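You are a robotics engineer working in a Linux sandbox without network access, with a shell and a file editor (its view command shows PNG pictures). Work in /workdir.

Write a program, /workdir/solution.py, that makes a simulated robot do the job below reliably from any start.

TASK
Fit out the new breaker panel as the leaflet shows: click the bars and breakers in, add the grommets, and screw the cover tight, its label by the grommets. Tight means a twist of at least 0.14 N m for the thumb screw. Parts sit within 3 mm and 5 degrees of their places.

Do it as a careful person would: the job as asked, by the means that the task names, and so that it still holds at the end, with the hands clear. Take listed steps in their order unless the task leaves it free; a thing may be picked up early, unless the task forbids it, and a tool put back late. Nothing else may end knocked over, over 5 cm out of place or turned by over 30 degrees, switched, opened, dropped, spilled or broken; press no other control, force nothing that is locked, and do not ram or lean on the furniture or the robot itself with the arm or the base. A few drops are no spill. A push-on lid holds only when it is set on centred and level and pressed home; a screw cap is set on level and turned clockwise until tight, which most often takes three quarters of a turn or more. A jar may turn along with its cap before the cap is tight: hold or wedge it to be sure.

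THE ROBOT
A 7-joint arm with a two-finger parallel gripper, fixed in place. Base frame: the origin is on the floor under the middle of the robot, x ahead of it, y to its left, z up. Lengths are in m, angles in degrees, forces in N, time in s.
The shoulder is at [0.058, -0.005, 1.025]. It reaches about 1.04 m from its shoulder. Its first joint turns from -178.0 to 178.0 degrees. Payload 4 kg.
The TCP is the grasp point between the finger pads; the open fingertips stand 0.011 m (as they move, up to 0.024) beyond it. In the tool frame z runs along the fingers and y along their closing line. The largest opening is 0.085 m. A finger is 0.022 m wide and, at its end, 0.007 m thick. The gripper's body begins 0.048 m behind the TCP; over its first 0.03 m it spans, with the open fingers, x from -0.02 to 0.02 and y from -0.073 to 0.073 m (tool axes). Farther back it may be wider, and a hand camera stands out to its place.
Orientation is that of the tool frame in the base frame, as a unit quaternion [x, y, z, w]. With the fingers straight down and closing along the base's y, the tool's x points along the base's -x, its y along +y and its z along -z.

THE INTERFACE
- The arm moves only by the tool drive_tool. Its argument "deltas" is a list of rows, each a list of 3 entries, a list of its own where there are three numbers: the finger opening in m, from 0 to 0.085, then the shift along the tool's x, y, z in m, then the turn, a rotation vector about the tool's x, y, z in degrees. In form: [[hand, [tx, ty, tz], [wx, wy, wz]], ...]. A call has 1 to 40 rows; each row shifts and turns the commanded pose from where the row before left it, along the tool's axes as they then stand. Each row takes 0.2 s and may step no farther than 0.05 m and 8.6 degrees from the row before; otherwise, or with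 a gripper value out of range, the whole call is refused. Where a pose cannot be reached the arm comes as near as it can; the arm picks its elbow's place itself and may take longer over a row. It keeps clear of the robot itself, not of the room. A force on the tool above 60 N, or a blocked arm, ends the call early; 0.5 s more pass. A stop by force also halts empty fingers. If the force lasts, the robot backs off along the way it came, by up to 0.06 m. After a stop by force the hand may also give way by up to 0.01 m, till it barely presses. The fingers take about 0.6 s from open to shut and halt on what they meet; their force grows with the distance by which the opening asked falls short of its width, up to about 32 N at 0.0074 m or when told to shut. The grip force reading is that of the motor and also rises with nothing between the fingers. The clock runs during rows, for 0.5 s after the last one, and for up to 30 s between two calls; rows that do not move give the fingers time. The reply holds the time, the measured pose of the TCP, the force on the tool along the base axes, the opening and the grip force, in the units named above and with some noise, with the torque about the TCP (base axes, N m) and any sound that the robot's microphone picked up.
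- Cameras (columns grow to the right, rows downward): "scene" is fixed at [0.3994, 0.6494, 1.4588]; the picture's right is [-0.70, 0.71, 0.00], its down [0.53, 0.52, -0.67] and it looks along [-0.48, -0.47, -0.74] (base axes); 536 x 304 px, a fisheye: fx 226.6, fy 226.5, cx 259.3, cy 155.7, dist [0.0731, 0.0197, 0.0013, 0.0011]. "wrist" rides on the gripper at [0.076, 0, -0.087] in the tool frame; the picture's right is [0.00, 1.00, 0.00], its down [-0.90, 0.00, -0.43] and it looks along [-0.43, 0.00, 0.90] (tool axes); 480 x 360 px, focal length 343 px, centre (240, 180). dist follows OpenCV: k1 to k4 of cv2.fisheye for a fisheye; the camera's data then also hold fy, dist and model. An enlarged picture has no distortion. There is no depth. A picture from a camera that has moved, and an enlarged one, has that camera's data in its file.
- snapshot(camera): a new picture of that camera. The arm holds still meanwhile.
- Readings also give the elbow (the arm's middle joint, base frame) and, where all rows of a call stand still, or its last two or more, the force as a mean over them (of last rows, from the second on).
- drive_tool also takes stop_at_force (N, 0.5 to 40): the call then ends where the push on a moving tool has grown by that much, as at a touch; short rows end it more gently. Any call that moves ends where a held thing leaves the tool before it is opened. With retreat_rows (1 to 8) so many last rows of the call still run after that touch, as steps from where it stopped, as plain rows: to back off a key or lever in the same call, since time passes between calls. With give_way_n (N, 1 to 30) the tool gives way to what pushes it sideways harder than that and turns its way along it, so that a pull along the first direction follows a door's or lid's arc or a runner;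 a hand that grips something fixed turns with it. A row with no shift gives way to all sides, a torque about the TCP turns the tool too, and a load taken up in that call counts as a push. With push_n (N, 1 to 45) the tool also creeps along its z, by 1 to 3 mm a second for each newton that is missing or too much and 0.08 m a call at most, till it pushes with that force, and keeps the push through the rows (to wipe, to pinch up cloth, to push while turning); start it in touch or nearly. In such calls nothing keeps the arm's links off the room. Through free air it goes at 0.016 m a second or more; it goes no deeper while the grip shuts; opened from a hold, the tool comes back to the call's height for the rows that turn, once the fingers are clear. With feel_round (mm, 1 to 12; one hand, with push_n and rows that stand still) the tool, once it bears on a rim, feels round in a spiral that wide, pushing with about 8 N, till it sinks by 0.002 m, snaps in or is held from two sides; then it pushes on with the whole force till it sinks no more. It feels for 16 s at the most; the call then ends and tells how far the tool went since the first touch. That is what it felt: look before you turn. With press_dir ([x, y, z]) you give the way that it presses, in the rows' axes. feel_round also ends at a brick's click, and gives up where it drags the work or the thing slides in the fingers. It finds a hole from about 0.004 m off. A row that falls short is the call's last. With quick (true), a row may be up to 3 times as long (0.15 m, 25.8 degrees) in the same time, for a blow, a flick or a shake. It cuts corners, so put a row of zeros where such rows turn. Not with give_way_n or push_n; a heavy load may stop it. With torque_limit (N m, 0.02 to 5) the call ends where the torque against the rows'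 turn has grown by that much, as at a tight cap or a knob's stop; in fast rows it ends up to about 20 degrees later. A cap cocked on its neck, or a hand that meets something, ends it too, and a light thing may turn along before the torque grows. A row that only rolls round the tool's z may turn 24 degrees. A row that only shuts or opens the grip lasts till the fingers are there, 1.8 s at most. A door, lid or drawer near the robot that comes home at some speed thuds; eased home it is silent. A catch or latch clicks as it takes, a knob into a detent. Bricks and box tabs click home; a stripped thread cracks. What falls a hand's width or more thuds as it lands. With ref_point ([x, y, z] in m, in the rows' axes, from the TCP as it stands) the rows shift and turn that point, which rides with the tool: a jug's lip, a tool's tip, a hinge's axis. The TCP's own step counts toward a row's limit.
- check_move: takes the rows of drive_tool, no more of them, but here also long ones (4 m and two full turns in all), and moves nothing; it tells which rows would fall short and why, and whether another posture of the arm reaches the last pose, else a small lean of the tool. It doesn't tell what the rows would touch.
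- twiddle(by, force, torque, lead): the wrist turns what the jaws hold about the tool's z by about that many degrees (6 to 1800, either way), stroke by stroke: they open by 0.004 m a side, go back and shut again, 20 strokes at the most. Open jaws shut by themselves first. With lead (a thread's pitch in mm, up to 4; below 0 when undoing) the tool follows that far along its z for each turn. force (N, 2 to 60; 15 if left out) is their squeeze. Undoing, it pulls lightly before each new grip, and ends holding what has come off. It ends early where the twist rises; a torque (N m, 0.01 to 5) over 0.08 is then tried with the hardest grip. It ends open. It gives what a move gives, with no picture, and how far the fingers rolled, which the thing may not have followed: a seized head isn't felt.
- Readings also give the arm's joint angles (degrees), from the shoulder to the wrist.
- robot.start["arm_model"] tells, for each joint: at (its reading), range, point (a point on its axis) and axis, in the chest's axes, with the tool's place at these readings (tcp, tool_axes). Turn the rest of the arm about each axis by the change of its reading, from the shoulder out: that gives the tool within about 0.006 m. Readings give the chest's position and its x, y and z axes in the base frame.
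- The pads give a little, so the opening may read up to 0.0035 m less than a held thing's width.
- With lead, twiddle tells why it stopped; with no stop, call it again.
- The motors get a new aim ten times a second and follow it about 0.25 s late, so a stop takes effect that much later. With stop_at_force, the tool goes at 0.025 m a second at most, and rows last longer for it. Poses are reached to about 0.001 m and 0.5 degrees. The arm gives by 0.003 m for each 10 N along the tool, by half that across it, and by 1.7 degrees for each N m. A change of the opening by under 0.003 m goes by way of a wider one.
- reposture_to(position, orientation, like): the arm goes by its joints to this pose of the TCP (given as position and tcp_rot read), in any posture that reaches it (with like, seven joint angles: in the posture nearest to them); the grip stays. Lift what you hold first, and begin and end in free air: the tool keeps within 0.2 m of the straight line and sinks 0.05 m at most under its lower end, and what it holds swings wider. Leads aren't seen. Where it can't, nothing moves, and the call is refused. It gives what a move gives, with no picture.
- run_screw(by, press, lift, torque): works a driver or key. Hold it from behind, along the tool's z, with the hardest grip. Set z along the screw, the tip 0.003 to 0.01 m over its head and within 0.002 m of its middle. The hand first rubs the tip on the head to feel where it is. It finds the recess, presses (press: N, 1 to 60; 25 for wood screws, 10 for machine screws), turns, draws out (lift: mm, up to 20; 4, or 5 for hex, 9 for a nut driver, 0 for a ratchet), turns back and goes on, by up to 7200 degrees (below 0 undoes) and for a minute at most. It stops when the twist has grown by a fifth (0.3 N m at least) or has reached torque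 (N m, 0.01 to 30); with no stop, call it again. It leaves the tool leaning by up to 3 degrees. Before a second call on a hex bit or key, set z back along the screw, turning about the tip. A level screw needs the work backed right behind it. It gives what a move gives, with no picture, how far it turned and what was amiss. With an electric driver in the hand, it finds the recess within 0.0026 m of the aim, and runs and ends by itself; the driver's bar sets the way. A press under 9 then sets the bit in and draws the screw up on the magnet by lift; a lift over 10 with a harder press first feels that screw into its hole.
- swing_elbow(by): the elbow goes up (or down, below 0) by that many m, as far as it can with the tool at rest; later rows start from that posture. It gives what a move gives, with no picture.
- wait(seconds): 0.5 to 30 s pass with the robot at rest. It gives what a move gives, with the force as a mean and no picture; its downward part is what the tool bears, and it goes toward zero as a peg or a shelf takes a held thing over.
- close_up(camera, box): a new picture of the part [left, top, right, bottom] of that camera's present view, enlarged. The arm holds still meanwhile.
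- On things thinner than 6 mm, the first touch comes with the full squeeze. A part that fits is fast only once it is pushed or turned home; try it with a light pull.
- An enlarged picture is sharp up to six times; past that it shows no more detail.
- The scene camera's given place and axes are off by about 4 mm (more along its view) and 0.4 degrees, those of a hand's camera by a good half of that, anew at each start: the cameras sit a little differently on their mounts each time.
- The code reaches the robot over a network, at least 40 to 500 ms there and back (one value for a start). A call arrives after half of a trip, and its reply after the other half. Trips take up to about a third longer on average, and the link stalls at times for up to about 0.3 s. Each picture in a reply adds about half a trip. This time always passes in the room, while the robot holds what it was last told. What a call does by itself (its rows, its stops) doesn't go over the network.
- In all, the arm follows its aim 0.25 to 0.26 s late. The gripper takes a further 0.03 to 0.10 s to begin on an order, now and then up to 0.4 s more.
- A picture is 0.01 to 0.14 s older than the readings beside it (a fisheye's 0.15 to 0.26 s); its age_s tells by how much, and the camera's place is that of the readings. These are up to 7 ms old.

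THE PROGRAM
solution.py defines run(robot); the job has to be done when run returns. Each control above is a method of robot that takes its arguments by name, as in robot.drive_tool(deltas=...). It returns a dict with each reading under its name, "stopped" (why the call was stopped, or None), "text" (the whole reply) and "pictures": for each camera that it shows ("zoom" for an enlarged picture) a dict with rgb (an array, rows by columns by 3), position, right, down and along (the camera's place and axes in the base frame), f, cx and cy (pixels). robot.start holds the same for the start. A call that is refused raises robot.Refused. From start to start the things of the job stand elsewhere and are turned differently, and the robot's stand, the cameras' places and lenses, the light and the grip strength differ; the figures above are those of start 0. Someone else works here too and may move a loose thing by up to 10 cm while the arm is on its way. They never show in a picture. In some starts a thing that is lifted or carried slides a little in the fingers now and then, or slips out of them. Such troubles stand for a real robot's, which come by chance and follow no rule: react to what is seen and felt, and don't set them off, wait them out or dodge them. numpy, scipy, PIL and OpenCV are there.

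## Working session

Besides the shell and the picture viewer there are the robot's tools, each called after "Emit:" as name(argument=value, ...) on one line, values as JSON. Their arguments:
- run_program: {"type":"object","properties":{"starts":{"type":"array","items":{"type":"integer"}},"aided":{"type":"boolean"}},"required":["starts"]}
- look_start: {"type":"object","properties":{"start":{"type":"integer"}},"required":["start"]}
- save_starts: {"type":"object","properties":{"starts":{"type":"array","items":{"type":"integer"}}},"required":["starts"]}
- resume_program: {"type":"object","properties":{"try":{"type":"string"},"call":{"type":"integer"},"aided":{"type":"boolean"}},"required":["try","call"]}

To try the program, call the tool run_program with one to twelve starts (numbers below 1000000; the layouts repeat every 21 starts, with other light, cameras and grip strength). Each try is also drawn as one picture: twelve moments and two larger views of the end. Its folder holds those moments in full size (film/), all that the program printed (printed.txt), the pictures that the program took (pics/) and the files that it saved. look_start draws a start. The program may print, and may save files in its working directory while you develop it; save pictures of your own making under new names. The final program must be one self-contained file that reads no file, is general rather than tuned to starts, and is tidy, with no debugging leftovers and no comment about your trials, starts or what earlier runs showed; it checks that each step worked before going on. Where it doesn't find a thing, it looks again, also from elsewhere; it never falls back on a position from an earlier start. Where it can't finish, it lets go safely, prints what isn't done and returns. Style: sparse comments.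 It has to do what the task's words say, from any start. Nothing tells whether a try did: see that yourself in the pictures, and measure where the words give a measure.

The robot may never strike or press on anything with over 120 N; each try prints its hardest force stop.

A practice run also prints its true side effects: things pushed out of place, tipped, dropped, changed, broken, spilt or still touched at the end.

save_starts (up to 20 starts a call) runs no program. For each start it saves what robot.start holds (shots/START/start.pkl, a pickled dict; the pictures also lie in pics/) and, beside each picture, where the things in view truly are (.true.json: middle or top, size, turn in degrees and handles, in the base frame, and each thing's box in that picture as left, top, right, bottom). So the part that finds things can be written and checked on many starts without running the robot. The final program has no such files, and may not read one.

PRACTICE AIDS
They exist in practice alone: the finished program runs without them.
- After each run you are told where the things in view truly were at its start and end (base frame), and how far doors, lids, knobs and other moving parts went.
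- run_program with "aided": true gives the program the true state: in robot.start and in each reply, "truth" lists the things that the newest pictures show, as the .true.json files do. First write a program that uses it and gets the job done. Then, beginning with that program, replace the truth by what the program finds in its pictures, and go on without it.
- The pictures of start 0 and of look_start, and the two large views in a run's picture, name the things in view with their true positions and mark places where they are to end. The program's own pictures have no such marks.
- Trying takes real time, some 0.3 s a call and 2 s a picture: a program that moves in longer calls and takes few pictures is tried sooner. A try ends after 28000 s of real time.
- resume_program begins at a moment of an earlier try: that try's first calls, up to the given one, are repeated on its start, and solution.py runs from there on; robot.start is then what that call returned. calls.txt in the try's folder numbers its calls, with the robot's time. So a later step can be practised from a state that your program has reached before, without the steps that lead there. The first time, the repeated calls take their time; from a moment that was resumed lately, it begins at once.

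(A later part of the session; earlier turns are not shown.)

```bash
cd /workdir; cat src/d_arm.py src/e_scene.py
```

```text
# ---------------------------------------------------------------- arm

DOWN = np.diag([-1.0, 1.0, -1.0])
STILL = [0.0, 0.0, 0.0]


class Arm:
    """Turns poses into rows and keeps track of the commanded pose."""

    def __init__(self, robot):
        self.robot, start = robot, robot.start
        self.mount, self.bias, self.tone = Pose(), EYE, TABLE_TONE
        self.read(start)
        self.aim, self.opening = self.pose, 0.085
        points = np.array(start['arm_model']['point']) + start['chest position']
        self.shoulder = np.r_[points[0, :2], points[1, 2]]
        self.upper, self.fore = np.linalg.norm(points[3] - points[1]), np.linalg.norm(points[5] - points[3])
        self.wrist = np.linalg.norm(points[5] - start['position']) - 0.002
        self.lens = self.pose.inverse() * camera_pose(start['pictures']['wrist'])

    @property
    def pose(self):
        return Pose(self.reading.p, self.bias @ self.reading.R)

    def read(self, reply):
        self.reading = Pose(reply['position'], Rotation.from_quat(reply['tcp_rot']).as_matrix())
        self.width, self.joints = reply['gripper_width'], np.array(reply['joint angles'])
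        self.force = np.array(reply.get('mean force', reply['wrist_force']))
        self.moment = np.array(reply['moment'])
        self.stopped, self.heard = reply['stopped'] or '', str(reply.get('heard', ''))
        return reply

    def posture(self, poses):
        """Joint angles with the elbow up, and the shoulder's distance from the wrist."""
        x, z = poses.R[..., 0], poses.R[..., 2]
        w = poses.p - z * self.wrist - self.shoulder
        span, a, b = np.linalg.norm(w, axis=-1), self.upper, self.fore
        bend = np.degrees(np.arccos(np.clip((span ** 2 - a * a - b * b) / (2 * a * b), -1, 1)))
        lift = between(w, UP) - np.degrees(np.arccos(np.clip((a * a + span ** 2 - b * b) / (2 * a * span), -1, 1)))
        pan = np.degrees(np.arctan2(w[..., 1], w[..., 0]))
        frame = about(2, pan) @ about(1, lift + bend)
        v = np.einsum('...i,...ij->...j', z, frame)
        twist, pitch = np.degrees(np.arctan2(v[..., 1], v[..., 0])), between(v, UP)
        v = np.einsum('...i,...ij->...j', -x, frame @ about(2, twist) @ about(1, pitch))
        roll = -np.degrees(np.arctan2(v[..., 1], v[..., 0]))
        return np.stack([pan, lift, 0 * pan, bend, -twist, pitch, roll], -1), span

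    def strain(self, poses):
        """0 for an easy pose, over 1 for one out of reach."""
        q, span = self.posture(poses)
        full = self.upper + self.fore
        terms = [(span - full + 0.036) / 0.03, (q[..., 3] - 122) / 16, (q[..., 5] - 100) / 13, (28 - q[..., 5]) / 18,
                 (np.abs(q[..., 4]) - 85) / 35, (np.abs(q[..., 6]) - 135) / 27, (2 - q[..., 1]) / 25]
        return np.maximum(np.max(terms, 0), 0)

    def drawn_in(self, poses, span):
        """The poses, moved level toward the shoulder where the wrist would be farther from it than the span."""
        w = poses.p - poses.R[..., 2] * self.wrist - self.shoulder
        span = np.maximum(span, self.upper + self.fore - 0.008)
        excess = np.maximum(np.hypot(w[:, 0], w[:, 1]) - np.sqrt(np.maximum(span ** 2 - w[:, 2] ** 2, 0)), 0)
        return poses.moved(-unit(w * [1, 1, 0]) * excess[:, None])

    def line(self, start, end, count):
        """Poses from start to end, rolling the way that the last joint allows."""
        lean = swing(start.R[:, 2], end.R[:, 2])
        rest = (turn(lean) @ start.R).T @ end.R
        roll = np.degrees(np.arctan2(rest[1, 0], rest[0, 0]))
        t = np.linspace(0, 1, 13)

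        def at(t, roll):
            return Pose(start.p + np.outer(t, end.p - start.p), turn(np.outer(t, lean)) @ start.R @ about(2, t * roll))

        last = np.unwrap(self.posture(at(t, roll))[0][:, 6], period=360)
        if abs(last[-1]) > 180 and abs(roll) > 20:
            roll -= 360 * np.sign(roll)
        return self.drawn_in(at(np.linspace(0, 1, count + 1), roll), self.posture(Pose.stack([start, end]))[1].max())

    def route(self, stops, start=None, step=0.045, angle=8.2):
        """The poses that the rows lead through, the start first."""
        poses = [Pose.stack([start or self.aim])]
        for end in stops:
            begin = poses[-1][-1]
            rough = self.line(begin, end, 12)
            turned = angle_of(transposed(rough.R[:-1]) @ rough.R[1:]).max() * 12
            count = int(max(12 * np.linalg.norm(np.diff(rough.p, axis=0), axis=1).max() / step, turned / angle)) + 1
            poses.append(self.line(begin, end, count)[1:])
        return Pose.join(poses)

    def follow(self, route, settle=0, **options):
        """Drives along a route that begins at the commanded pose; True if nothing stopped it."""
        steps = route[:-1].inverse() * route[1:]
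        rows = [[self.opening, p.tolist(), w.tolist()] for p, w in zip(steps.p, turn_vector(steps.R))]
        rows += [[self.opening, STILL, STILL]] * settle
        heard = ''
        for first in range(0, len(rows), 40):
            self.read(self.robot.drive_tool(deltas=rows[first:first + 40], **options))
            heard = self.heard = heard + self.heard
            if self.stopped:
                self.aim = self.pose
                return False
        self.aim = route[-1]
        if np.linalg.norm(self.force) < 5 and not options:
            off = self.pose.p - self.aim.p
            note('off', route.p[-1] - route.p[0], off, turn_vector(self.pose.R @ self.aim.R.T), self.bias, settle, self.joints)
            if np.linalg.norm(off) > 0.004 or angle_of(self.pose.R @ self.aim.R.T) > 2:
                self.aim, self.stopped = self.pose, 'fell short'
                return False
            self.aim = Pose(self.aim.p + 0.25 * off, turn(0.25 * turn_vector(self.pose.R @ self.aim.R.T)) @ self.aim.R)
        return True

    def move(self, *stops, step=0.045, angle=8.2, settle=0, **options):
        return self.follow(self.route(stops, step=step, angle=angle), settle, **options)

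    def home_in(self, target, within=0.0004, tries=5):
        """Corrects the tool's pose by its readings, in free air."""
        for _ in range(tries):
            off, twist = target.p - self.pose.p, turn_vector(target.R @ self.pose.R.T)
            if np.linalg.norm(off * [1, 1, 0.5]) < within and np.linalg.norm(twist) < 900 * within:
                break
            self.aim = self.pose
            if not self.move(Pose(self.pose.p + 0.7 * off, turn(0.7 * twist) @ self.pose.R), step=0.01, settle=1):
                return False
        self.aim = self.pose
        return True

    def hold_still(self, rows=2):
        self.read(self.robot.drive_tool(deltas=[[self.opening, STILL, STILL]] * rows))

    def grip(self, opening):
        self.opening = float(np.clip(opening, 0, 0.085))
        self.hold_still(1)

    def reposture(self, pose):
        like = self.posture(pose)[0]
        try:
            self.read(self.robot.reposture_to(position=pose.p.tolist(), like=like.tolist(),
                                              orientation=Rotation.from_matrix(pose.R).as_quat().tolist()))
        except self.robot.Refused:
            return False
        self.aim = self.pose if self.stopped else pose
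        return not self.stopped

    def picture(self, target=None, size=None):
        """A wrist picture, or an enlarged one of size metres about the target."""
        if target is not None:
            q = (self.pose * self.lens * self.mount).inverse().of(target)
            info = self.robot.start['pictures']['wrist']
            full = np.array(info['rgb'].shape[1::-1], float)
            half = full / 2 * np.clip(size / q[2] * info['f'] / full[1], 0.2, 1)
            centre = np.clip(q[:2] / q[2] * info['f'] + [info['cx'], info['cy']], half, full - half)
            if half[0] < 0.42 * full[0]:
                box = np.r_[centre - half, centre + half].round().astype(int).tolist()
                return View(self.robot.close_up(camera='wrist', box=box)['pictures']['zoom'], self)
        return View(self.robot.snapshot(camera='wrist')['pictures']['wrist'], self)

    def viewpoint(self, target, distance, heading, lean=0, roll=0):
        """The tool's pose for a camera that looks at the target, leaning from plumb toward heading."""
        tool = about(2, heading + 180) @ DOWN
        level = turn(swing((tool @ self.lens.R)[:, 2], -UP)) @ tool
        R = turn(about(2, heading)[:, 1] * -lean) @ about(2, roll) @ level
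        return Pose(target - (R @ self.lens.R)[:, 2] * distance - R @ self.lens.p, R)


# ---------------------------------------------------------------- looking round

TABLE_HEIGHT = 0.74
STOCK = ((LEAFLET, 1), (COVER, 1), (STRIP, 1), (DOUBLE, 1), (RED_20, 3), (BLUE_15, 3), (YELLOW_GF, 2), (MAIN, 1),
         (GROUND_BAR, 1), (NEUTRAL_BAR, 1), (GROMMET, 3), (SCREW, 4), (REST, 2))
FIXTURES = (LEAFLET, STRIP, REST)
UNSEEN_PARTS = Solids.of([(-650, 650, -275, 400, 0, 90)])
UNSEEN_LEAFLET = Solids.of([(-330, 380, 105, 400, 0, 130), (-330, 380, 170, 400, 0, 270)])
RISES = np.array([0, 6, 13, 21, 30, 40, 52, 66, 82, 100, 125, 155, 190, 240, 300]) * MM
TOUR = ((-380, 100, 420), (-380, -120, 420), (-100, -170, 360), (150, -170, 360), (430, -100, 450), (430, 50, 450))
WIDE_TOUR = tuple((x, y, 340) for y, xs in ((-170, range(-520, 521, 208)), (20, range(520, -521, -208)), (230, (-520, -320, 480)))
                  for x in xs)


class Failure(Exception):
    """The job cannot go on."""


class Mishap(Exception):
    """A step went wrong, and another try may mend it."""


class Thing:
    """pose is None while it is lost; last is where to look first."""

    def __init__(self, shape):
        self.shape, self.pose, self.last, self.placed, self.views = shape, None, None, False, []

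    @property
    def middle(self):
        return self.pose.of(self.shape.middle)

    def lose(self):
        if self.pose is not None:
            self.last, self.pose, self.placed, self.views = self.middle, None, False, []


class Sighting:
    """A pose fitted to pictures, and how well they bear it out."""

    def __init__(self, evidence, pose, slack, reaches):
        shape = evidence.shape
        self.pose, fits = align(shape, pose, evidence.views, slack, reaches)
        colour, self.area, edge, length = evidence.terms(Pose.stack([self.pose]), None)[:, 0]
        self.fit, self.colour, self.edge = fits.mean(), colour / (self.area + 1e-9), edge / (length + 1e-9)
        self.merit = np.sum(fits - 0.4) / len(shape.edges) + 0.5 * colour / shape.skin[:, 6].sum()
        self.share = len(fits) / len(shape.edges)
        self.sound = self.fit > 0.58 and self.edge > 0.28 and self.colour > 0.05


class Scout:
    """Knows where things are, and moves the hand among them."""

    def __init__(self, robot):
        self.arm, self.random = Arm(robot), np.random.default_rng(1)
        self.panel, self.table, self.surveyed = None, TABLE_HEIGHT, False
        self.things = [Thing(shape) for shape, count in STOCK for _ in range(count)]

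    def known(self, *without):
        return [thing for thing in self.things if thing.pose is not None and thing not in without]

    def solids(self, *without):
        if self.panel is None:
            return Solids.of([(-2000, 2000, -2000, 2000, 0, self.table / MM + 150)])
        fixed = [PANEL.solids, BENCH] + [UNSEEN_PARTS] * (not self.surveyed) + [UNSEEN_LEAFLET] * (self.things[0].pose is None)
        return Solids.join([Solids.join(fixed).at(self.panel)] + [t.shape.solids.at(t.pose) for t in self.known(*without)])

    def scenery(self, *without):
        return Solids.join([PANEL.looks.at(self.panel), BENCH.at(self.panel)]
                           + [t.shape.looks.at(t.pose) for t in self.known(*without)])

    def on_panel(self, x, y, z=0):
        return self.panel.of(np.array([x, y, z]) * MM)

    def from_edge(self, points):
        """How far points are inside the bench's outline."""
        top = BENCH[:1].at(self.panel)
        return (top.half[0] - np.abs((points - top.centre[0]) @ top.R[0]))[..., :2].min(-1)

    def passable(self, route, body, world, margin):
        """Whether the route is in reach and keeps the margin; straight over its ends, their own room will do."""
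        strain = self.arm.strain(route)
        if strain.max() > max(1, strain[0] + 0.05):
            return False
        gap = gaps(body, route, world, margin + MM).min(1)
        sweep = np.linalg.norm(np.diff(route.of(body.centre)[..., :2], axis=0), axis=-1).min(1)
        gone = np.r_[0, np.cumsum(sweep + 0.0004 * angle_of(transposed(route.R[:-1]) @ route.R[1:]))]
        wanted = np.minimum(margin, np.minimum(gap[0] + 0.4 * gone, gap[-1] + 0.4 * (gone[-1] - gone)))
        return bool(np.all(gap >= wanted - 3e-4))

    def arch(self, stops, body, world, margin, spread):
        """A way along the stops, lifted no higher than it takes to clear the world."""
        arm = self.arm
        legs = [arm.route([b], a, 0.02, 8)[1:] for a, b in zip(stops, stops[1:])]
        base, corners = Pose.join([Pose.stack(stops[:1])] + legs), np.cumsum([len(leg) for leg in legs])
        spans, z = arm.posture(base)[1], base.p[:, 2].copy()
        waiting, needs = np.arange(len(base)), np.full(len(base), -np.inf)
        for rise in RISES:
            clear = gaps(body, arm.drawn_in(base[waiting].raised(rise), spans[waiting]), world, margin + MM).min(1) > margin
            needs[waiting[clear]] = z[waiting[clear]] + rise if rise else -np.inf
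            waiting = waiting[~clear]
            if not len(waiting):
                break
        else:
            return None
        z, bends = np.maximum(z, maximum_filter1d(needs, spread)), [0]
        while bends[-1] < len(z) - 1:
            slopes = (z[bends[-1] + 1:] - z[bends[-1]]) / np.arange(1, len(z) - bends[-1])
            bends.append(bends[-1] + 1 + np.nonzero(slopes > slopes.max() - 1e-6)[0][-1])
        index = np.union1d(bends, corners)
        lifted = arm.drawn_in(base[index].moved(np.outer(np.interp(index, bends, z[bends]) - base.p[index, 2], UP)), spans[index])
        return [lifted[i] for i in range(len(index)) if i or z[0] > base.p[0, 2]] + stops[-1:] * int(z[-1] > base.p[-1, 2])

    def way(self, end, body, world, margin=0.015, start=None, laden=False):
        """The stops of a short and clear way, or None."""
        arm, start = self.arm, start or self.arm.aim
        half, plans = arm.line(start, end, 2)[1], [[start, end], [start, start.backed(0.05), end.backed(0.05), end]]
        for radius, turns in itertools.product((0.66, 0.56, 0.46), ([half.R], [plumb(half.R)], [plumb(start.R), plumb(end.R)])):
            hub = np.r_[arm.shoulder[:2] + unit((half.p - arm.shoulder)[:2]) * radius, half.p[2]]
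            plans.append([start] + [Pose(hub, R) for R in turns] + [end])

        def length(stops):
            poses = Pose.stack(stops)
            overboard = max(0.05 - self.from_edge(poses.p[1:]).min(), 0) if laden else 0
            return np.linalg.norm(np.diff(poses.p, axis=0), axis=1).sum() + 0.01 * len(stops) + 10 * overboard

        if self.passable(arm.route([end], start, 0.01, 4), body, world, margin):
            return [end]
        for plan, spread in itertools.product(sorted(plans, key=length), (3, 11)):
            stops = self.arch(plan, body, world, margin + 0.004, spread)
            if stops and self.passable(arm.route(stops, start, 0.01, 4), body, world, margin):
                return stops
        return None

    def travel(self, end, settle=2):
        """Takes the empty hand to a pose."""
        arm = self.arm
        for _ in range(3):
            stops = self.way(end, hand_shape(max(arm.opening, arm.width)), self.solids())
            if stops is None:
                return False
            if arm.move(*stops, settle=settle):
                return True
            log('travel stopped', arm.stopped)
            if arm.stopped != 'fell short':
                arm.move(arm.aim.backed(0.02).raised(0.01))
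        return False

    def viewpoints(self, target, distance, leans, others=()):
        """Clear poses that look at the target, the handiest and most unlike the other views first."""
        arm = self.arm
        poses = Pose.stack([arm.viewpoint(target, distance, heading, lean, roll) for lean in leans
                            for heading in range(0, 360, 30) for roll in range(0, 360 if lean else 1, 45)])
        strain, world = arm.strain(poses), self.solids()
        room = gaps(hand_shape(arm.opening), poses, world, 0.04).min(1)
        keep = (strain < 0.7) & (room > 0.016)
        poses, cost = poses[keep], (strain + 20 * (0.04 - room))[keep]
        eyes = (poses * arm.lens).p
        cost += np.linalg.norm(poses.p - arm.aim.p, axis=1) + angle_of(poses.R @ arm.aim.R.T) / 150
        cost += np.abs(arm.posture(poses)[0][:, 6] - arm.joints[6]) / 400
        for view in others:
            cost += 1.5 * np.maximum(1 - between(eyes - target, view.pose.p - target) / 45, 0)
        cost += [3 * (world.distances(np.linspace(target + UP * 0.012, eye, 12)[2:]).min() < 0.002) for eye in eyes]
        return [poses[i] for i in np.argsort(cost)]

    def look_at(self, target, distance, leans=(15, 30), others=(), size=None):
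        for extra in (0, 0.07, 0.15):
            for pose in self.viewpoints(target, distance + extra, leans + (40, 50) * (extra > 0), others)[:4]:
                if self.travel(pose):
                    return self.arm.picture(target if size else None, size)
        return self.arm.picture()

    def unfold(self):
        """Brings the arm into the elbow-up posture that the plans assume."""
        arm = self.arm
        heading = np.degrees(np.arctan2(*(arm.pose.p - arm.shoulder)[1::-1]))
        pose = self.overview(np.clip(heading, -35, 15))
        if abs(arm.joints[2]) > 8 and abs(arm.joints[0] - heading) > 90 or not arm.move(pose):
            arm.reposture(pose)
        if abs(arm.joints[2]) > 8:
            arm.reposture(pose)

    def overview(self, heading):
        return self.arm.viewpoint(np.r_[about(2, heading)[:2, 0] * 0.66, self.table], 0.52, heading, 12)

    def fit_panel(self, views):
        for view in views:
            view.expect(Solids.of([(-3000, 3000, -3000, 3000, 0, self.table / MM, WOOD)]))
        found = Evidence(PANEL, views, self.random).search(
            lambda n: about(2, self.random.uniform(0, 360, n)), Floor(self.table), lambda p: p[:, 0] > 0.1, 5000)
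        slack = (0.01, 0.01, 0.003, 0.005, 0.005, 0.1)
        fits = [align(PANEL, pose, views, slack, (8, 5, 3, 2, 1.5, 1)) for pose in found[:3]]
        if not fits:
            return None, 0
        best = max(fits, key=lambda fit: fit[1].mean())[0]
        fits += [align(PANEL, best * Pose([x * PITCH * MM, 0, 0]), views, slack, (4, 3, 2, 1)) for x in (-1, -0.5, 0.5, 1)]
        return max(((pose, fit.mean()) for pose, fit in fits), key=lambda fit: fit[1])

    def find_panel(self):
        arm = self.arm
        self.unfold()
        here = np.degrees(np.arctan2(*arm.pose.p[1::-1]))
        for heading in sorted((-35, 15), key=lambda h: abs(h - here)) + [-10, -60, 40, -85, 65]:
            self.travel(self.overview(heading))
            view = arm.picture()
            pose, fit = self.fit_panel([view])
            log('panel fit', fit)
            if fit > 0.6 and view.shows(pose.of(PANEL.corners)).mean() > 0.7:
                self.panel, arm.tone = pose, view.tone
                views = self.calibrate(view)
                if views:
                    return views
                self.panel, self.table, arm.mount, arm.bias = None, TABLE_HEIGHT, Pose(), EYE
        raise Failure("the panel's box was not found")

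    def calibrate(self, first):
        """Measures the box and the camera's seat on the hand together, from unlike views."""
        arm, views = self.arm, [first]
        for _ in range(5):
            poses = self.viewpoints(self.on_panel(0, 0, 40), 0.31, (10, 25, 38), views)
            unlike = [min(angle_of(pose.R @ view.tool.R.T) for view in views) for pose in poses]
            for i in sorted(range(len(poses)), key=lambda i: i / len(poses) - min(unlike[i], 80) / 60)[:6]:
                if self.travel(poses[i], settle=3):
                    views.append(arm.picture())
                    break
        slack = (0.01, 0.01, 0.003, 0.002, 0.002, 0.1)
        for reaches in ((10, 7, 5, 4, 3, 3), (3, 2, 1.5, 1, 0.7, 0.5, 0.5)):
            pose, fit = align(PANEL, self.panel, views, slack, reaches, calibrate=True)
            self.panel = Pose(pose.p, about(2, pose.yaw))
        self.table, arm.tone = self.panel.p[2] - 0.0004, np.median([view.tone for view in views], 0)
        log('calibrated', fit.mean(), self.panel.p, self.panel.yaw, arm.mount.p * 1000, turn_vector(arm.mount.R), turn_vector(arm.bias))
        arm.aim = arm.pose
        return views if fit.mean() > 0.72 else None

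    def evidence(self, shape, views, *without):
        world = self.scenery(*without)
        return Evidence(shape, [view.expect(world) for view in views], self.random)

    def slack(self, shape, pose):
        if shape in (COVER, LEAFLET) or abs(pose.of(shape.corners)[:, 2].min() - self.table) > 1e-4:
            return FREE
        return (0.01, 0.01, 0.003) + FLAT[3:] if shape is SCREW and pose.R[2, 2] > 0.99 else FLAT

    def sight(self, evidence, pose, twins=()):
        """The best fit of the shape near the pose, or near a turn of it that looks much the same."""
        shape, slack = evidence.shape, self.slack(evidence.shape, pose)
        found = [Sighting(evidence, pose, slack, (12, 8, 5, 4) * (shape in (COVER, LEAFLET)) + (3, 2, 1.5, 1, 0.7))]
        for R in twins:
            twin = shape.turned(found[0].pose, R)
            if slack is not FREE:
                twin = shape.resting(*twin.of(shape.middle)[:2], self.table, twin.R)
            found.append(Sighting(evidence, twin, slack, (2, 1.5, 1, 0.7)))
        return max(found, key=lambda sighting: sighting.merit)

    def take_stock(self, views):
        """Looks in the pictures for all that is not found yet, standing as it is set out."""
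        for shape, _ in STOCK:
            wanted = [thing for thing in self.things if thing.shape is shape and thing.pose is None]
            if not wanted:
                continue
            evidence, spread = self.evidence(shape, views), 6 if shape in FIXTURES else 180
            poses = evidence.search(lambda n: about(2, self.panel.yaw + self.random.uniform(-spread, spread, n)) @ shape.rests[0],
                                    Floor(self.table + 0.012 * (shape is COVER)), lambda p: self.from_edge(p) > -0.03,
                                    1500 * len(wanted) + 1000, 3 * len(wanted) + 2)
            found = [self.sight(evidence, pose, [R for R in shape.twins if R[2, 2] > 0.9]) for pose in poses]
            for seen in sorted(found, key=lambda seen: -seen.merit):
                log(' stock', shape.name, self.panel.inverse().of(seen.pose.p) / MM, seen.fit, seen.colour, seen.edge, seen.merit, seen.share, self.intrusion(shape, seen.pose) / MM, len(wanted) and seen.sound and self.intrusion(shape, seen.pose) < 0.004)
                if wanted and seen.sound and self.intrusion(shape, seen.pose) < 0.004:
                    wanted.pop(0).pose = seen.pose

    def intrusion(self, shape, pose):
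        """How deep the shape would stand in the box or in a known thing; screws stand in the strip."""
        others = [t.shape.solids.at(t.pose) for t in self.known() if (shape, t.shape) != (SCREW, STRIP)]
        return -gaps(shape.solids, Pose.stack([pose]), Solids.join([PANEL.solids.at(self.panel)] + others)).min()

    def lost(self):
        return [thing for thing in self.things if thing.pose is None and thing.shape not in FIXTURES]

    def survey(self):
        views = self.find_panel()
        views += [self.look_at(self.on_panel(x, y), distance * MM) for x, y, distance in TOUR]
        views.append(self.look_at(self.on_panel(0, 200, 150), 0.42, (40, 50)))
        self.take_stock(views)
        for first in range(0, len(WIDE_TOUR), 3):
            if self.lost():
                views = views[:6] + [self.look_at(self.on_panel(x, y), distance * MM, (10, 20))
                                     for x, y, distance in WIDE_TOUR[first:first + 3]]
                self.take_stock(views)
        self.surveyed = True

    def any_turns(self, shape, flat):
        def turns(n):
            R = about(2, self.random.uniform(0, 360, n)) @ shape.rests[self.random.integers(len(shape.rests), size=n)]
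            return R if flat else turn(self.random.normal(size=(n, 3)) * [25, 25, 0]) @ R
        return turns

    def hunt(self, thing, views, centre, radius):
        """Sightings of a thing that may lie in any way, on the bench or on other things; the best first."""
        shape, evidence = thing.shape, self.evidence(thing.shape, views, thing)

        def within(points):
            return np.linalg.norm((points - centre)[:, :2], axis=1) < radius

        heaps = Floor(self.table, self.solids(thing), centre)
        poses = evidence.search(self.any_turns(shape, True), Floor(self.table), within, 5000, 8)[:3]
        poses += evidence.search(self.any_turns(shape, False), heaps, within, 8000, 10, tumble=True)[:4]
        found = [self.sight(evidence, shape.levelled(pose, self.table) or pose, shape.twins) for pose in poses]
        for seen in found:
            log(' hunt', shape.name, self.panel.inverse().of(seen.pose.of(shape.middle)) / MM, seen.pose.R[2], seen.fit, seen.colour, seen.edge, seen.area * 1e6)
        return sorted(found, key=lambda seen: -seen.merit)

    def look_twice(self, target, distance):
        first = self.look_at(target, distance, (15, 25))
        return [first, self.look_at(target, distance, (15, 25), [first])]

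    def seek(self, thing):
        """Finds a lost thing: first round where it was, then all over the bench."""
        thing.lose()
        self.arm.grip(0.085)
        big = thing.shape.radius
        spots = [np.r_[thing.last[:2], self.table + 0.03]] * 2 if thing.last is not None else []
        for spot in spots + [self.on_panel(x, y, 30) for x, y, _ in WIDE_TOUR]:
            for rough in self.hunt(thing, self.look_twice(spot, 0.3 + big), spot, 0.2)[:2]:
                if rough.fit > 0.5 and rough.colour > 0.1:
                    middle = rough.pose.of(thing.shape.middle)
                    views = self.look_twice(middle, 0.17 + big)
                    found = self.hunt(thing, views, middle, 0.03 + big) + [self.sight(self.evidence(thing.shape, views), rough.pose, thing.shape.twins)]
                    best = max(found, key=lambda seen: seen.merit)
                    if best.sound:
                        thing.pose, thing.views = best.pose, views
                        return
        raise Failure(f'a {thing.shape.name} is nowhere to be found')
```

```bash
cd /workdir; cat src/f_grips.py
```

```text
# ---------------------------------------------------------------- grips

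ROOM = 0.003


class Grips:
    """The ways to hold a shape: poses of the tool in the shape's frame, with their widths and costs.
    A pinch is a closing axis, the block between the pads, the pads' offsets, the area that suffices and a penalty."""

    def __init__(self, shape, pinches, step=15):
        parts = [self.sample(shape, step, *pinch) for pinch in pinches]
        self.poses = Pose.join([part[0] for part in parts])
        self.width, self.cost, self.central = [np.concatenate([part[i] for part in parts]) for i in (1, 2, 3)]

    @staticmethod
    def sample(shape, step, axis, block, offsets, enough, penalty):
        low, high = np.sort(np.reshape(block, (3, 2))).T * MM
        width, centre = (high - low)[axis], (low + high) / 2
        ticks = [[a + 1e-4] if i == axis else np.arange(a + MM / 2, b, MM) for i, (a, b) in enumerate(zip(low, high))]
        face = np.array(list(itertools.product(*ticks)))
        face = face[shape.solids.distances(face).min(1) < 0.0004] - centre
        z = -EYE[2 if axis < 2 else 0]
        depths, lines, poses, costs = np.arange(38, 1.9, -0.5) * MM, [], [], []
        for angle, side, offset in itertools.product(np.arange(0, 360, step), (1, -1), np.array(offsets) * MM):
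            R = about(axis, angle) @ np.c_[np.cross(side * EYE[axis], z), side * EYE[axis], z]
            x, _, along = (face @ R).T
            under = np.abs(x - offset) < 0.011
            if under.any() and (shape.rests[:, 2] @ shape.same @ R[:, 2]).min() < -0.3:
                tips = along[under].min() + depths
                covered = along[under] < tips[:, None]
                area = covered.sum(1)
                aside = np.abs(covered @ x[under] / np.maximum(area, 1))
                keep = (area > 0.3 * enough) & (area < 1.6 * enough) & (tips < along[under].max() + 0.006)
                poses.append(Pose(centre + np.outer(tips - fingertip(width), R[:, 2]) + offset * R[:, 0],
                                  np.tile(R, (len(tips), 1, 1)))[keep])
                costs.append(penalty + (2.5 * np.maximum(1 - area / enough, 0) ** 2 + aside / 0.04)[keep])
                lines += [(len(poses), offset == 0)] * keep.sum()
        poses, costs, (lines, central) = Pose.join(poses), np.concatenate(costs), np.array(lines).T
        keep = gaps(hand_shape(width + 0.002), poses, shape.solids, 0.002).min(1) > 0.0004
        keep &= gaps(hand_shape(width + 0.002)[4:], poses, shape.solids, 0.003).min(1) > 0.002
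        keep = np.concatenate([np.nonzero(keep & (lines == line))[0][::4] for line in np.unique(lines)])
        return poses[keep], np.full(len(keep), width), costs[keep], central[keep] > 0


@functools.cache
def grips_of(shape):
    if shape is COVER:
        rib = (-30, 30, 52, 58, 3, 25)
        ends = [(0, block, (-10, -5, 0, 5, 10), 40, 1.5) for block in mirrored(115, 160, -23, 23, 0.5, 3, y=(1,))]
        sides = [(1, block, range(-60, 61, 15), 40, 1.5) for block in mirrored(-115, 115, 23, 95, 0.5, 3, x=(1,))]
        return Grips(shape, [(1, rib, (-16, -8, 0, 8, 16), 380, 0), (0, rib, (-6, 0, 6), 90, 1.5)] + ends + sides, 7.5)
    if shape is SCREW:
        return Grips(shape, [(1, (-2, 2, -9.5, 9.5, 14, 28), (-5, 0, 5), 44, 0)])
    if shape is GROMMET:
        return Grips(shape, [(1, (-15, 15, -6.5, 6.5, 0, 24), (-5, 0, 5), 300, 0), (0, (-15, 15, -6.5, 6.5, 0, 24), (0,), 110, 0.3),
                             (2, (-15, 15, -6.5, 6.5, 0, 24), (0,), 170, 0.3)])
    if shape in (GROUND_BAR, NEUTRAL_BAR):
        return Grips(shape, [(axis, (-70, 70, -6, 6, 0, 14), (-54, -36, -20, -8, 0, 8, 20, 36, 54), 220, 0) for axis in (1, 2)])
    w = shape.solids.half[0, 0] / MM
    return Grips(shape, [(1, (-w, w, -22, 22, 49.5, 60), (-8, -6, -4, 0, 4, 6, 8), 150, 0),
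                         (1, (-w, w, -38, 38, 0, 49.5), (-12, -6, 0, 6, 12), 300, 0.6),
                         (0, (-w, w, -38, 38, 0, 60), (-28, -14, 0, 14, 28), 400, 0.2)])


class Move:
    """One pick and put: the tool's pose in the thing's frame, and where the thing goes."""

    def __init__(self, hold, width, target, final):
        self.hold, self.width, self.target, self.final = hold, width, target, final


class Planner(Scout):
    STAGE_COST = 3

    def room(self, tools, width, world, opened=ROOM):
        """The least gap of the hand, shut and open at the poses and open on its way there."""
        wide, least = hand_shape(min(width + 2 * opened, 0.085)), np.full(len(tools), 0.008)
        for body, back in ((hand_shape(width + 0.001)[:4], 0), (wide, 0), (wide, 0.022), (wide, 0.045)):
            live = np.nonzero(least > 0.0008)[0]
            gap = gaps(body, tools[live].backed(back), world, 0.011)
            gap[:, 4:] -= 0.003
            least[live] = np.minimum(least[live], gap.min(1))
        return least

    def options(self, shape, poses, world, lean=70, lift=0.05, among=True):
        """The cost of every grip at each pose and symmetry; infinite where the hand can't go."""
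        grips = grips_of(shape)
        frames = poses.R[:, None] @ shape.same
        down, askew = [frames[..., 2, :] @ grips.poses.R[..., i].T for i in (2, 1)]
        index = np.array(np.nonzero((-down > np.cos(np.radians(lean))) & (np.abs(askew) < 0.8) & among))
        n, i, g = index
        tools = poses[n] * Pose(shape.middle - shape.same[i] @ shape.middle, shape.same[i]) * grips.poses[g]
        strain = np.maximum(self.arm.strain(tools), self.arm.strain(tools.raised(lift)))
        costs = np.full(down.shape, np.inf)
        for width in np.unique(grips.width):
            live = np.nonzero((strain < 0.97) & (grips.width[g] == width))[0]
            if len(live):
                room, where = self.room(tools[live], width, world), tuple(index[:, live])
                cost = grips.cost[g[live]] + 1.5 * strain[live] ** 2 + 2 * (1 + down[where]) + 4 * askew[where] ** 2
                costs[where] = np.where(room > 0.0008, cost + (np.maximum(0.005 - room, 0) / 0.0035) ** 2, np.inf)
        return costs

    def stages(self, thing, world):
        """Poses at free places of the bench where the thing could be set down for a new grip."""
        shape = thing.shape
        spots = np.array([self.on_panel(x, y, 12) for x in range(-600, 601, 25) for y in range(-200, 351, 25)])
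        lying = world[world.corners()[..., 2].max(1) > self.table + 0.002]
        room = np.minimum(lying.distances(spots).min(1), self.from_edge(spots) - 0.03) - shape.radius
        cost = 2 * np.linalg.norm(spots - thing.middle, axis=1) + 25 * np.maximum(0.07 - room, 0) + 100 * (room < 0.01)
        cost += 6 * np.maximum(np.abs(np.linalg.norm((spots - self.arm.shoulder)[:, :2], axis=1) - 0.53) - 0.04, 0)
        turns = np.zeros((0, 3, 3))
        for rest, yaw in itertools.product(shape.rests[shape is SCREW:], range(0, 360, 30)):
            if not (shape.apart(turns, about(2, yaw) @ rest) < 10).any():
                turns = np.concatenate([turns, [about(2, yaw) @ rest]])
        poses = []
        for _ in range(2):
            spot = spots[np.argmin(cost)]
            cost[np.linalg.norm(spots - spot, axis=1) < 0.12] += 10
            poses += [shape.resting(*spot[:2], self.table + 0.008 * (shape is COVER), R) for R in turns]
        poses = Pose.stack(poses)
        return poses[gaps(shape.solids, poses, lying).min(1) > 0.004]

    def load(self, shape, hold, width):
        return Solids.join([hand_shape(width + 0.001), shape.solids.at(hold.inverse())])

    def choose(self, thing, here, targets, costs, hover, world):
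        """The cheapest move for which there is a way; only the first target is the final one."""
        shape, grips, arm = thing.shape, grips_of(thing.shape), self.arm
        total = here.min(0) + costs.min(1) + np.linalg.norm(targets.p - thing.pose.p, axis=1)[:, None]
        best = np.argsort(total, axis=None)[:400]
        n, g = np.unravel_index(best[np.isfinite(total.ravel()[best])], total.shape)
        holds = Pose(shape.middle - shape.same @ shape.middle, shape.same) * grips.poses[g[:, None]]
        picks, puts = thing.pose * holds, targets[n[:, None]] * holds
        rolls = np.abs(arm.posture(picks)[0][:, :, None, 6] - arm.posture(puts)[0][:, None, :, 6])
        total = here.T[g][:, :, None] + costs[n, :, g][:, None] + rolls / 200
        total += np.linalg.norm(targets.p[n] - thing.pose.p, axis=1)[:, None, None]
        for _ in range(8):
            if not np.isfinite(total).any():
                break
            k, i, j = np.unravel_index(total.argmin(), total.shape)
            move = Move(holds[k, i], grips.width[g[k]], puts[k, j] * holds[k, i].inverse(), n[k] == 0)
            end = puts[k, j].moved(hover if move.final else UP * 0.012)
            if self.way(end, self.load(shape, move.hold, move.width), world, 0.008, picks[k, i], laden=True):
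                log('move', shape.name, 'final' if move.final else self.panel.inverse().of(move.target.p) / MM, 'cost', total.min(), 'w', move.width, 'hold', move.hold.p / MM, move.hold.R[:, 2], 'lean', between(picks[k, i].R[:, 2], -UP), between(puts[k, j].R[:, 2], -UP))
                return move
            log('  no way', total.min(), move.width, move.hold.p / MM, arm.posture(picks[k, i])[0], arm.posture(end)[0], arm.strain(picks[k, i]), arm.strain(end))
            alike = (angle_of(picks.R @ picks.R[k, i].T) < 20)[:, :, None] & (angle_of(puts.R @ puts.R[k, j].T) < 20)[:, None]
            total[alike & (n == n[k])[:, None, None]] = np.inf
        return None

    def plan(self, thing, goal, hover, lean, lift):
        """The next move toward the goal: straight there, or to a place where a better grip can be had."""
        shape, world = thing.shape, self.solids(thing)
        here = self.options(shape, Pose.stack([thing.pose]), world)[0]
        there = self.options(shape, Pose.stack([goal]), world, lean, lift)
        if not np.isfinite(here).any():
            return None
        if (here.min(0) + there[0].min(0)).min() < there.min() + 1.5 * self.STAGE_COST:
            move = self.choose(thing, here, Pose.stack([goal]), there, hover, world)
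            if move:
                return move
        stages = self.stages(thing, world)
        among = grips_of(shape).central & (grips_of(shape).cost < 1.2)
        for ends in here, there[0]:
            among[np.argsort(ends.min(0))[:120]] = True
        costs = self.options(shape, stages, world, 62, 0.03, among)
        least, holding = costs.min(1), there[0].min(0)
        for _ in range(3):
            onward = (least + holding).min(1) + self.STAGE_COST
            holding = np.minimum(holding, (least + onward[:, None]).min(0))
        return self.choose(thing, here, Pose.join([Pose.stack([goal]), stages]),
                           np.concatenate([there, costs + onward[:, None, None]]), hover, world)
```

```bash
cd /workdir; cat src/g_job.py; cat dev/x2.py dev/x4.py
```

```text
# ---------------------------------------------------------------- handling

HEAD, THREAD, LEAD = 0.019, 0.0055, 0.0012


class Seat:
    """A place in the box (mm): where a part ends, from where it goes in and how hard it is pushed."""

    def __init__(self, shape, x, y, z, entry, push, clicks, aside=0):
        self.shape, self.spot, self.push, self.clicks = shape, np.array([x, y, z]) * MM, push, clicks
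        self.entry, self.aside = entry * MM, aside * MM


def leaflet_seats():
    """Bars, breakers from the left and grommets, in the leaflet's order."""
    seats = [Seat(NEUTRAL_BAR, 0, 65, SEAT, 5.5, 10, True), Seat(GROUND_BAR, 0, -65, SEAT, 5.5, 10, True)]
    left = -6 * PITCH
    for shape in (MAIN, DOUBLE, RED_20, BLUE_15, YELLOW_GF, RED_20, RED_20, BLUE_15, YELLOW_GF, BLUE_15):
        width = PITCH * (2 if shape in (MAIN, DOUBLE) else 1)
        seats.append(Seat(shape, left + width / 2, 0, BUS, 6.5, 14, True, 15))
        left += width
    seats += [Seat(GROMMET, x, -93, NOTCH, RIM - NOTCH, 8, False) for x in (-80, 0, 80)]
    seats += [Seat(COVER, 0, 0, RIM - 0.5, 10, 5, False)]
    return seats + [Seat(SCREW, x, y, RIM - 6, 9, 3, False) for x, y in HOLES]


class Fitter(Planner):
    def __init__(self, robot):
        super().__init__(robot)
        self.held = self.hold = self.width = None

    @property
    def held_pose(self):
        return self.arm.pose * self.hold.inverse()

    def opening_for(self, tool, width, world):
        """The widest useful opening that keeps the fingers off the neighbours."""
        rooms = np.array([0.009, 0.006, 0.0045, ROOM])
        tools = Pose.stack([tool])
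        gap = np.array([self.room(tools, width, world, room)[0] for room in rooms])
        return min(width + 2 * rooms[np.argmax(gap >= min(gap[-1], 0.004) - 3e-4)], 0.085)

    def inspect(self, thing):
        """Measures the thing anew from where the hand is."""
        shape, view = thing.shape, self.arm.picture()
        seen = self.sight(self.evidence(shape, [view], thing), thing.pose)
        log(' inspect', shape.name, seen.fit, seen.colour, seen.edge, (seen.pose.p - thing.pose.p) / MM, turn_vector(seen.pose.R @ thing.pose.R.T))
        keep(self, 'inspect', view, shape, seen.pose)
        if seen.fit < 0.45 or seen.edge < 0.25 and seen.colour < 0.2:
            thing.lose()
            raise Mishap(f'the {shape.name} is not where it was')
        if thing.views and self.slack(shape, thing.pose) is FREE:
            seen = self.sight(self.evidence(shape, thing.views + [view], thing), thing.pose)
        thing.pose = seen.pose

    def pick(self, thing, move):
        arm, world = self.arm, self.solids(thing)
        tool = thing.pose * move.hold
        arm.opening = self.opening_for(tool, move.width, world)
        if not self.travel(tool.backed(0.055)):
            raise Mishap(f'there is no way to the {thing.shape.name}')
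        self.inspect(thing)
        tool = thing.pose * move.hold
        if self.room(Pose.stack([tool]), move.width, world)[0] < 0:
            raise Mishap(f'the {thing.shape.name} needs another grip')
        arm.opening = opening = self.opening_for(tool, move.width, world)
        arm.aim = arm.pose
        arm.move(tool.backed(0.04), settle=1)
        reached = arm.move(tool, step=0.01, stop_at_force=5) or np.linalg.norm(arm.pose.p - tool.p) < 0.003
        if reached:
            arm.home_in(tool, 0.0008, 2)
            arm.grip(move.width - 0.011)
            arm.hold_still(1)
        log(' grip', reached, arm.width / MM, (arm.pose.p - tool.p) / MM, arm.force)
        if not reached or not -0.004 < arm.width - move.width < 0.0025:
            self.let_go(opening)
            thing.lose()
            raise Mishap(f'the {thing.shape.name} was missed')
        off = arm.pose.R.T @ (tool.p - arm.pose.p)
        twist = turn_vector(arm.pose.R.T @ tool.R)
        self.hold = move.hold * Pose(off * [1, 0, 1], about(1, twist[1])).inverse()
        self.held, self.width, thing.views = thing, move.width, []

    def let_go(self, opening):
        """Opens the fingers and draws them back."""
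        arm = self.arm
        arm.grip(opening)
        self.held = None
        arm.move(arm.aim.backed(0.025), step=0.008, stop_at_force=8)
        arm.move(arm.aim.backed(0.03), step=0.015, settle=2)

    def check_grip(self):
        arm, thing = self.arm, self.held
        if 'left the tool' in arm.stopped or arm.width < self.width - 0.0045:
            thing.pose, self.held = self.held_pose, None
            log(' DROP', thing.shape.name, self.panel.inverse().of(thing.middle) / MM, arm.width)
            thing.lose()
            arm.move(arm.aim.raised(0.06), step=0.02)
            raise Mishap(f'the {thing.shape.name} slipped out of the fingers')

    def carry(self, pose):
        """Takes the held thing to a pose, low and slowly."""
        arm, thing = self.arm, self.held
        for margin in (0.012, 0.008, 0.004):
            stops = self.way(pose * self.hold, self.load(thing.shape, self.hold, self.width), self.solids(thing), margin, laden=True)
            arrived = stops and arm.move(*stops, step=0.02, settle=2)
            log(' carry', arrived, arm.force, arm.moment, stops and [q.p[2] - self.table for q in stops], arm.stopped)
            self.check_grip()
            if arrived:
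                return
        raise Failure(f'there is no way to carry the {thing.shape.name}')

    def look_in_hand(self):
        """Measures how the thing sits in the fingers, since it may have slid."""
        arm, shape = self.arm, self.held.shape
        arm.hold_still(1)
        self.check_grip()
        view = arm.picture().expect(self.scenery(self.held))
        slack = (0.003, 0.001, 0.003, 0.05, 0.05, 0.02) if shape is COVER else (0.002, 0.0001, 0.002, 0.002, 0.03, 0.002)
        fits = [align(shape, self.held_pose.raised(-slide), [view], slack, (2, 1.5, 1, 0.5, 0.3, 0.3), arm.pose.R)
                for slide in (0, 0.003, 0.006, 0.009)]
        pose, fit = max(((pose, fit.mean()) for pose, fit in fits), key=lambda fit: fit[1])
        log(' in hand', shape.name, [f[1].mean() for f in fits], arm.pose.R.T @ (pose.of(shape.middle) - self.held_pose.of(shape.middle)) / MM, turn_vector(arm.pose.R.T @ pose.R @ self.held_pose.R.T @ arm.pose.R))
        keep(self, 'hand', view, shape, self.held_pose)
        if fit > 0.45 and np.linalg.norm(pose.of(shape.middle) - self.held_pose.of(shape.middle)) > 0.0018:
            self.hold = pose.inverse() * arm.pose

    def lower(self, target, force, beyond):
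        """Goes straight down till the force is met; gives the height that is left."""
        arm = self.arm
        arm.move(arm.aim.raised(target.p[2] - self.held_pose.p[2] - beyond), step=0.004, stop_at_force=force, settle=1)
        log(' lower', (self.held_pose.p - target.p) @ self.panel.R / MM, arm.force, arm.heard, arm.stopped[:50])
        self.check_grip()
        return self.held_pose.p[2] - target.p[2]

    def hover(self, pose, within=0.0004):
        self.arm.move(pose * self.hold, step=0.008, settle=1)
        self.check_grip()
        self.arm.home_in(pose * self.hold, within)
        self.check_grip()

    def release(self):
        thing, arm = self.held, self.arm
        thing.pose = self.held_pose
        self.let_go(self.opening_for(arm.pose, self.width, self.solids(thing)))

    def set_down(self, target):
        thing = self.held
        self.carry(target.raised(0.012))
        self.look_in_hand()
        self.hover(target.raised(0.005), 0.001)
        self.lower(target, 2, 0.012)
        self.release()
        thing.pose = thing.shape.levelled(thing.pose, self.table) or thing.pose

    def insert(self, seat, target):
        """Pushes the held part home, trying round about where it lands on an edge."""
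        arm, thing = self.arm, self.held
        self.look_in_hand()
        for dx, dy in ((0, 0), (1, 0), (-1, 0), (0, 1), (0, -1), (1, 1), (-1, -1), (1, -1), (-1, 1), (2, 0), (-2, 0)):
            self.hover(target.moved(self.panel.R @ [dx * MM, dy * MM, seat.entry + 0.003]))
            left = self.lower(target, seat.push, 0.008)
            if seat.clicks and 'snap' not in arm.heard and left < 0.0025:
                left = self.lower(target, 2 * seat.push, 0.014)
            if 'snap' in arm.heard or left < (0.0006 if seat.clicks else 0.002):
                self.release()
                thing.pose = target
                return
            arm.move(arm.aim.raised(seat.entry + 0.004 - left), step=0.005)
            self.check_grip()
        raise Failure(f'the {thing.shape.name} does not go in')

    def verify(self, thing):
        shape, view = thing.shape, self.arm.picture()
        seen = Sighting(self.evidence(shape, [view], thing), thing.pose, (0.003,) * 3 + (0.03,) * 3, (3, 2, 1.5, 1, 0.7))
        keep(self, 'placed', view, shape, thing.pose)
        log(' verify', seen.fit, seen.colour, seen.edge, (seen.pose.of(shape.middle) - thing.middle) @ self.panel.R / MM, turn_vector(seen.pose.R @ thing.pose.R.T) @ self.panel.R)
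        off, twist = seen.pose.of(shape.middle) - thing.middle, angle_of(seen.pose.R @ thing.pose.R.T)
        if shape not in (SCREW, COVER) and (seen.fit < 0.4 or np.linalg.norm(off) > 0.0028 or twist > 4):
            thing.lose()
            raise Mishap(f'the {shape.name} is not in its place')
        thing.placed = True

    def strokes(self, thing, seated):
        """The hold that allows the longest turn about a screw, and the angles at which that turn begins and ends."""
        grips = grips_of(SCREW)
        costs = self.options(SCREW, seated * Pose(np.zeros((3, 3)), about(2, [0, 5, 10])), self.solids(thing), 65, 0.01)
        easy = costs.transpose(1, 0, 2).reshape(72, -1) < grips.cost + 3
        runs = np.zeros(easy.shape)
        for i in range(144):
            runs[i % 72] = (runs[(i - 1) % 72] + 1) * easy[i % 72]
        merit = 2 * np.log(np.clip(runs, 0.01, 50)) - 2 * grips.cost - 2 * grips.poses.R[:, 2, 2]
        end, g = np.unravel_index(merit.argmax(), merit.shape)
        log(' strokes', runs[end, g] * 5 - 5, grips.poses.p[g] / MM, grips.poses.R[g, :, 2], grips.cost[g])
        if runs[end, g] < 4:
            raise Failure('a thumb screw is out of reach')
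        return grips.poses[g], 5 * end, 5 * (end + 1 - min(runs[end, g], 55))

    def twist(self, seated):
        """The torque with which the screw resists the tool."""
        arm = self.arm
        return (arm.moment + np.cross(arm.pose.p - seated.p, arm.force))[2]

    def tighten(self, thing):
        arm, seated = self.arm, thing.pose.raised(-THREAD)
        hold, begin, end = self.strokes(thing, seated)

        def arc(a, b, sink):
            angles = np.linspace(a, b, int(abs(b - a) / 8.2) + 2)
            return seated * Pose(np.outer(np.linspace(*sink, len(angles)), -UP), about(2, angles)) * hold

        arm.opening = opening = HEAD + 0.009
        there = arc(begin, end, (0, 0))[0]
        if not self.travel(there.raised(0.03)) or not arm.move(there, step=0.008, stop_at_force=5):
            raise Mishap('there is no way to the thumb screw')
        turned = 0
        while turned < 2600:
            arm.home_in(there, 0.0007, 2)
            arm.grip(0)
            log('  shut', arm.width / MM, arm.force, self.twist(seated), (arm.pose.p - there.p) / MM)
            stroke = arc(begin, end, (0.0005, 0.0005 + (begin - end) / 360 * LEAD))
            through = arm.follow(Pose.join([Pose.stack([arm.aim]), stroke[1:]]), torque_limit=0.2)
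            angle = begin - (begin - (seated.inverse() * arm.pose * hold.inverse()).yaw + 10) % 360 + 10
            turned += begin - angle
            log('  stroke', turned, arm.width / MM, arm.force, arm.moment, self.twist(seated), (arm.pose.p - arc(angle, angle, (0, 0)).p[0]) / MM, arm.stopped[:90], arm.heard)
            tight = not through and self.twist(seated) > 0.15
            arm.grip(opening)
            if tight:
                arm.move(arm.aim.raised(0.04), step=0.01)
                thing.pose = seated
                return
            arm.follow(Pose.join([Pose.stack([arm.aim]), arc(angle, begin, (0, 0))]), settle=1)
        raise Failure('a thumb screw does not come tight')

    def install(self, seat):
        goal = self.panel * Pose(seat.spot)
        hover = self.panel.R @ [seat.aside, 0, seat.entry + 0.012]
        for _ in range(12):
            for thing in self.lost():
                self.seek(thing)
            loose = [thing for thing in self.things if thing.shape is seat.shape and not thing.placed]
            loose.sort(key=lambda thing: np.linalg.norm(thing.middle - goal.p))
            try:
                for thing in loose:
                    move = self.plan(thing, goal, hover, 47, 0.085 if seat.aside else 0.045)
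                    if move:
                        break
                else:
                    raise Failure(f'there is no grip for the {seat.shape.name}')
                self.pick(thing, move)
                if move.final:
                    self.carry(move.target.moved(hover))
                    self.insert(seat, move.target)
                    self.verify(thing)
                    return thing
                self.set_down(move.target)
            except Mishap as mishap:
                log('MISHAP', mishap)
        raise Failure(f'the {seat.shape.name} could not be fitted')
def run(robot):
    s=Fitter(Spy(robot))
    try:
        s.survey(); checkpoint(s,'survey')
        for k,seat in enumerate(leaflet_seats()):
            s.install(seat); checkpoint(s,str(k))
        print('done')
    except Exception as e:
        log(traceback.format_exc()); print('failed',e)
def run(robot):
    s=Fitter(Spy(robot)); arm=s.arm
    try:
        s.survey(); checkpoint(s,'survey')
        seats=leaflet_seats()
        cover=next(t for t in s.things if t.shape is COVER)
        cover.views=s.look_twice(cover.middle,0.4)
        seen=s.sight(s.evidence(COVER,cover.views,cover),cover.pose); log('cover',seen.fit,seen.pose.p*1000,cover.pose.p*1000,seen.pose.R[2]); cover.pose=seen.pose
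        try:
            s.install(seats[15]); checkpoint(s,'15')
        except Exception as e:
            log(traceback.format_exc())
            if s.held is None:
                here=s.options(COVER,Pose.stack([cover.pose]),s.solids(cover))[0,0]; g=here.argmin(); G=grips_of(COVER); p0=cover.pose
                log('strip',here[g],G.width[g],G.poses.p[g]/MM,G.poses.R[g,:,2])
                if np.isfinite(here[g]):
                    s.pick(cover,Move(G.poses[g],G.width[g],p0,False)); arm.hold_still(3); log('before',arm.force,arm.moment)
                    arm.move(arm.aim.raised(0.05),step=0.01,settle=3); log('lifted',arm.force,arm.moment,arm.width/MM); s.look_in_hand()
                    arm.move(arm.aim.moved([-0.03,0.03,0]),arm.aim,step=0.02,settle=3); s.look_in_hand()
                    s.lower(p0,2,0.01); s.release()
        for k in (16,17):
            th=s.install(seats[k]); checkpoint(s,f'{k}a')
            s.tighten(th); checkpoint(s,str(k))
            if k==16:
                seated=th.pose; hold,begin,end=s.strokes(th,seated)
                T=lambda a: seated*Pose(R=about(2,a))*hold
                s.travel(T(begin).raised(0.03)); arm.move(T(begin),step=0.008); arm.home_in(T(begin)); arm.grip(0)
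                for a in range(4,70,4):
                    arm.move(T(begin-a),settle=2); log('   more',a,begin-(seated.inverse()*arm.pose*hold.inverse()).yaw,s.twist(seated),arm.force,arm.width/MM,arm.heard)
                arm.grip(0.03); arm.move(arm.aim.raised(0.04),step=0.01)
        print('done')
    except Exception as e:
        log(traceback.format_exc()); print('failed',e)
```

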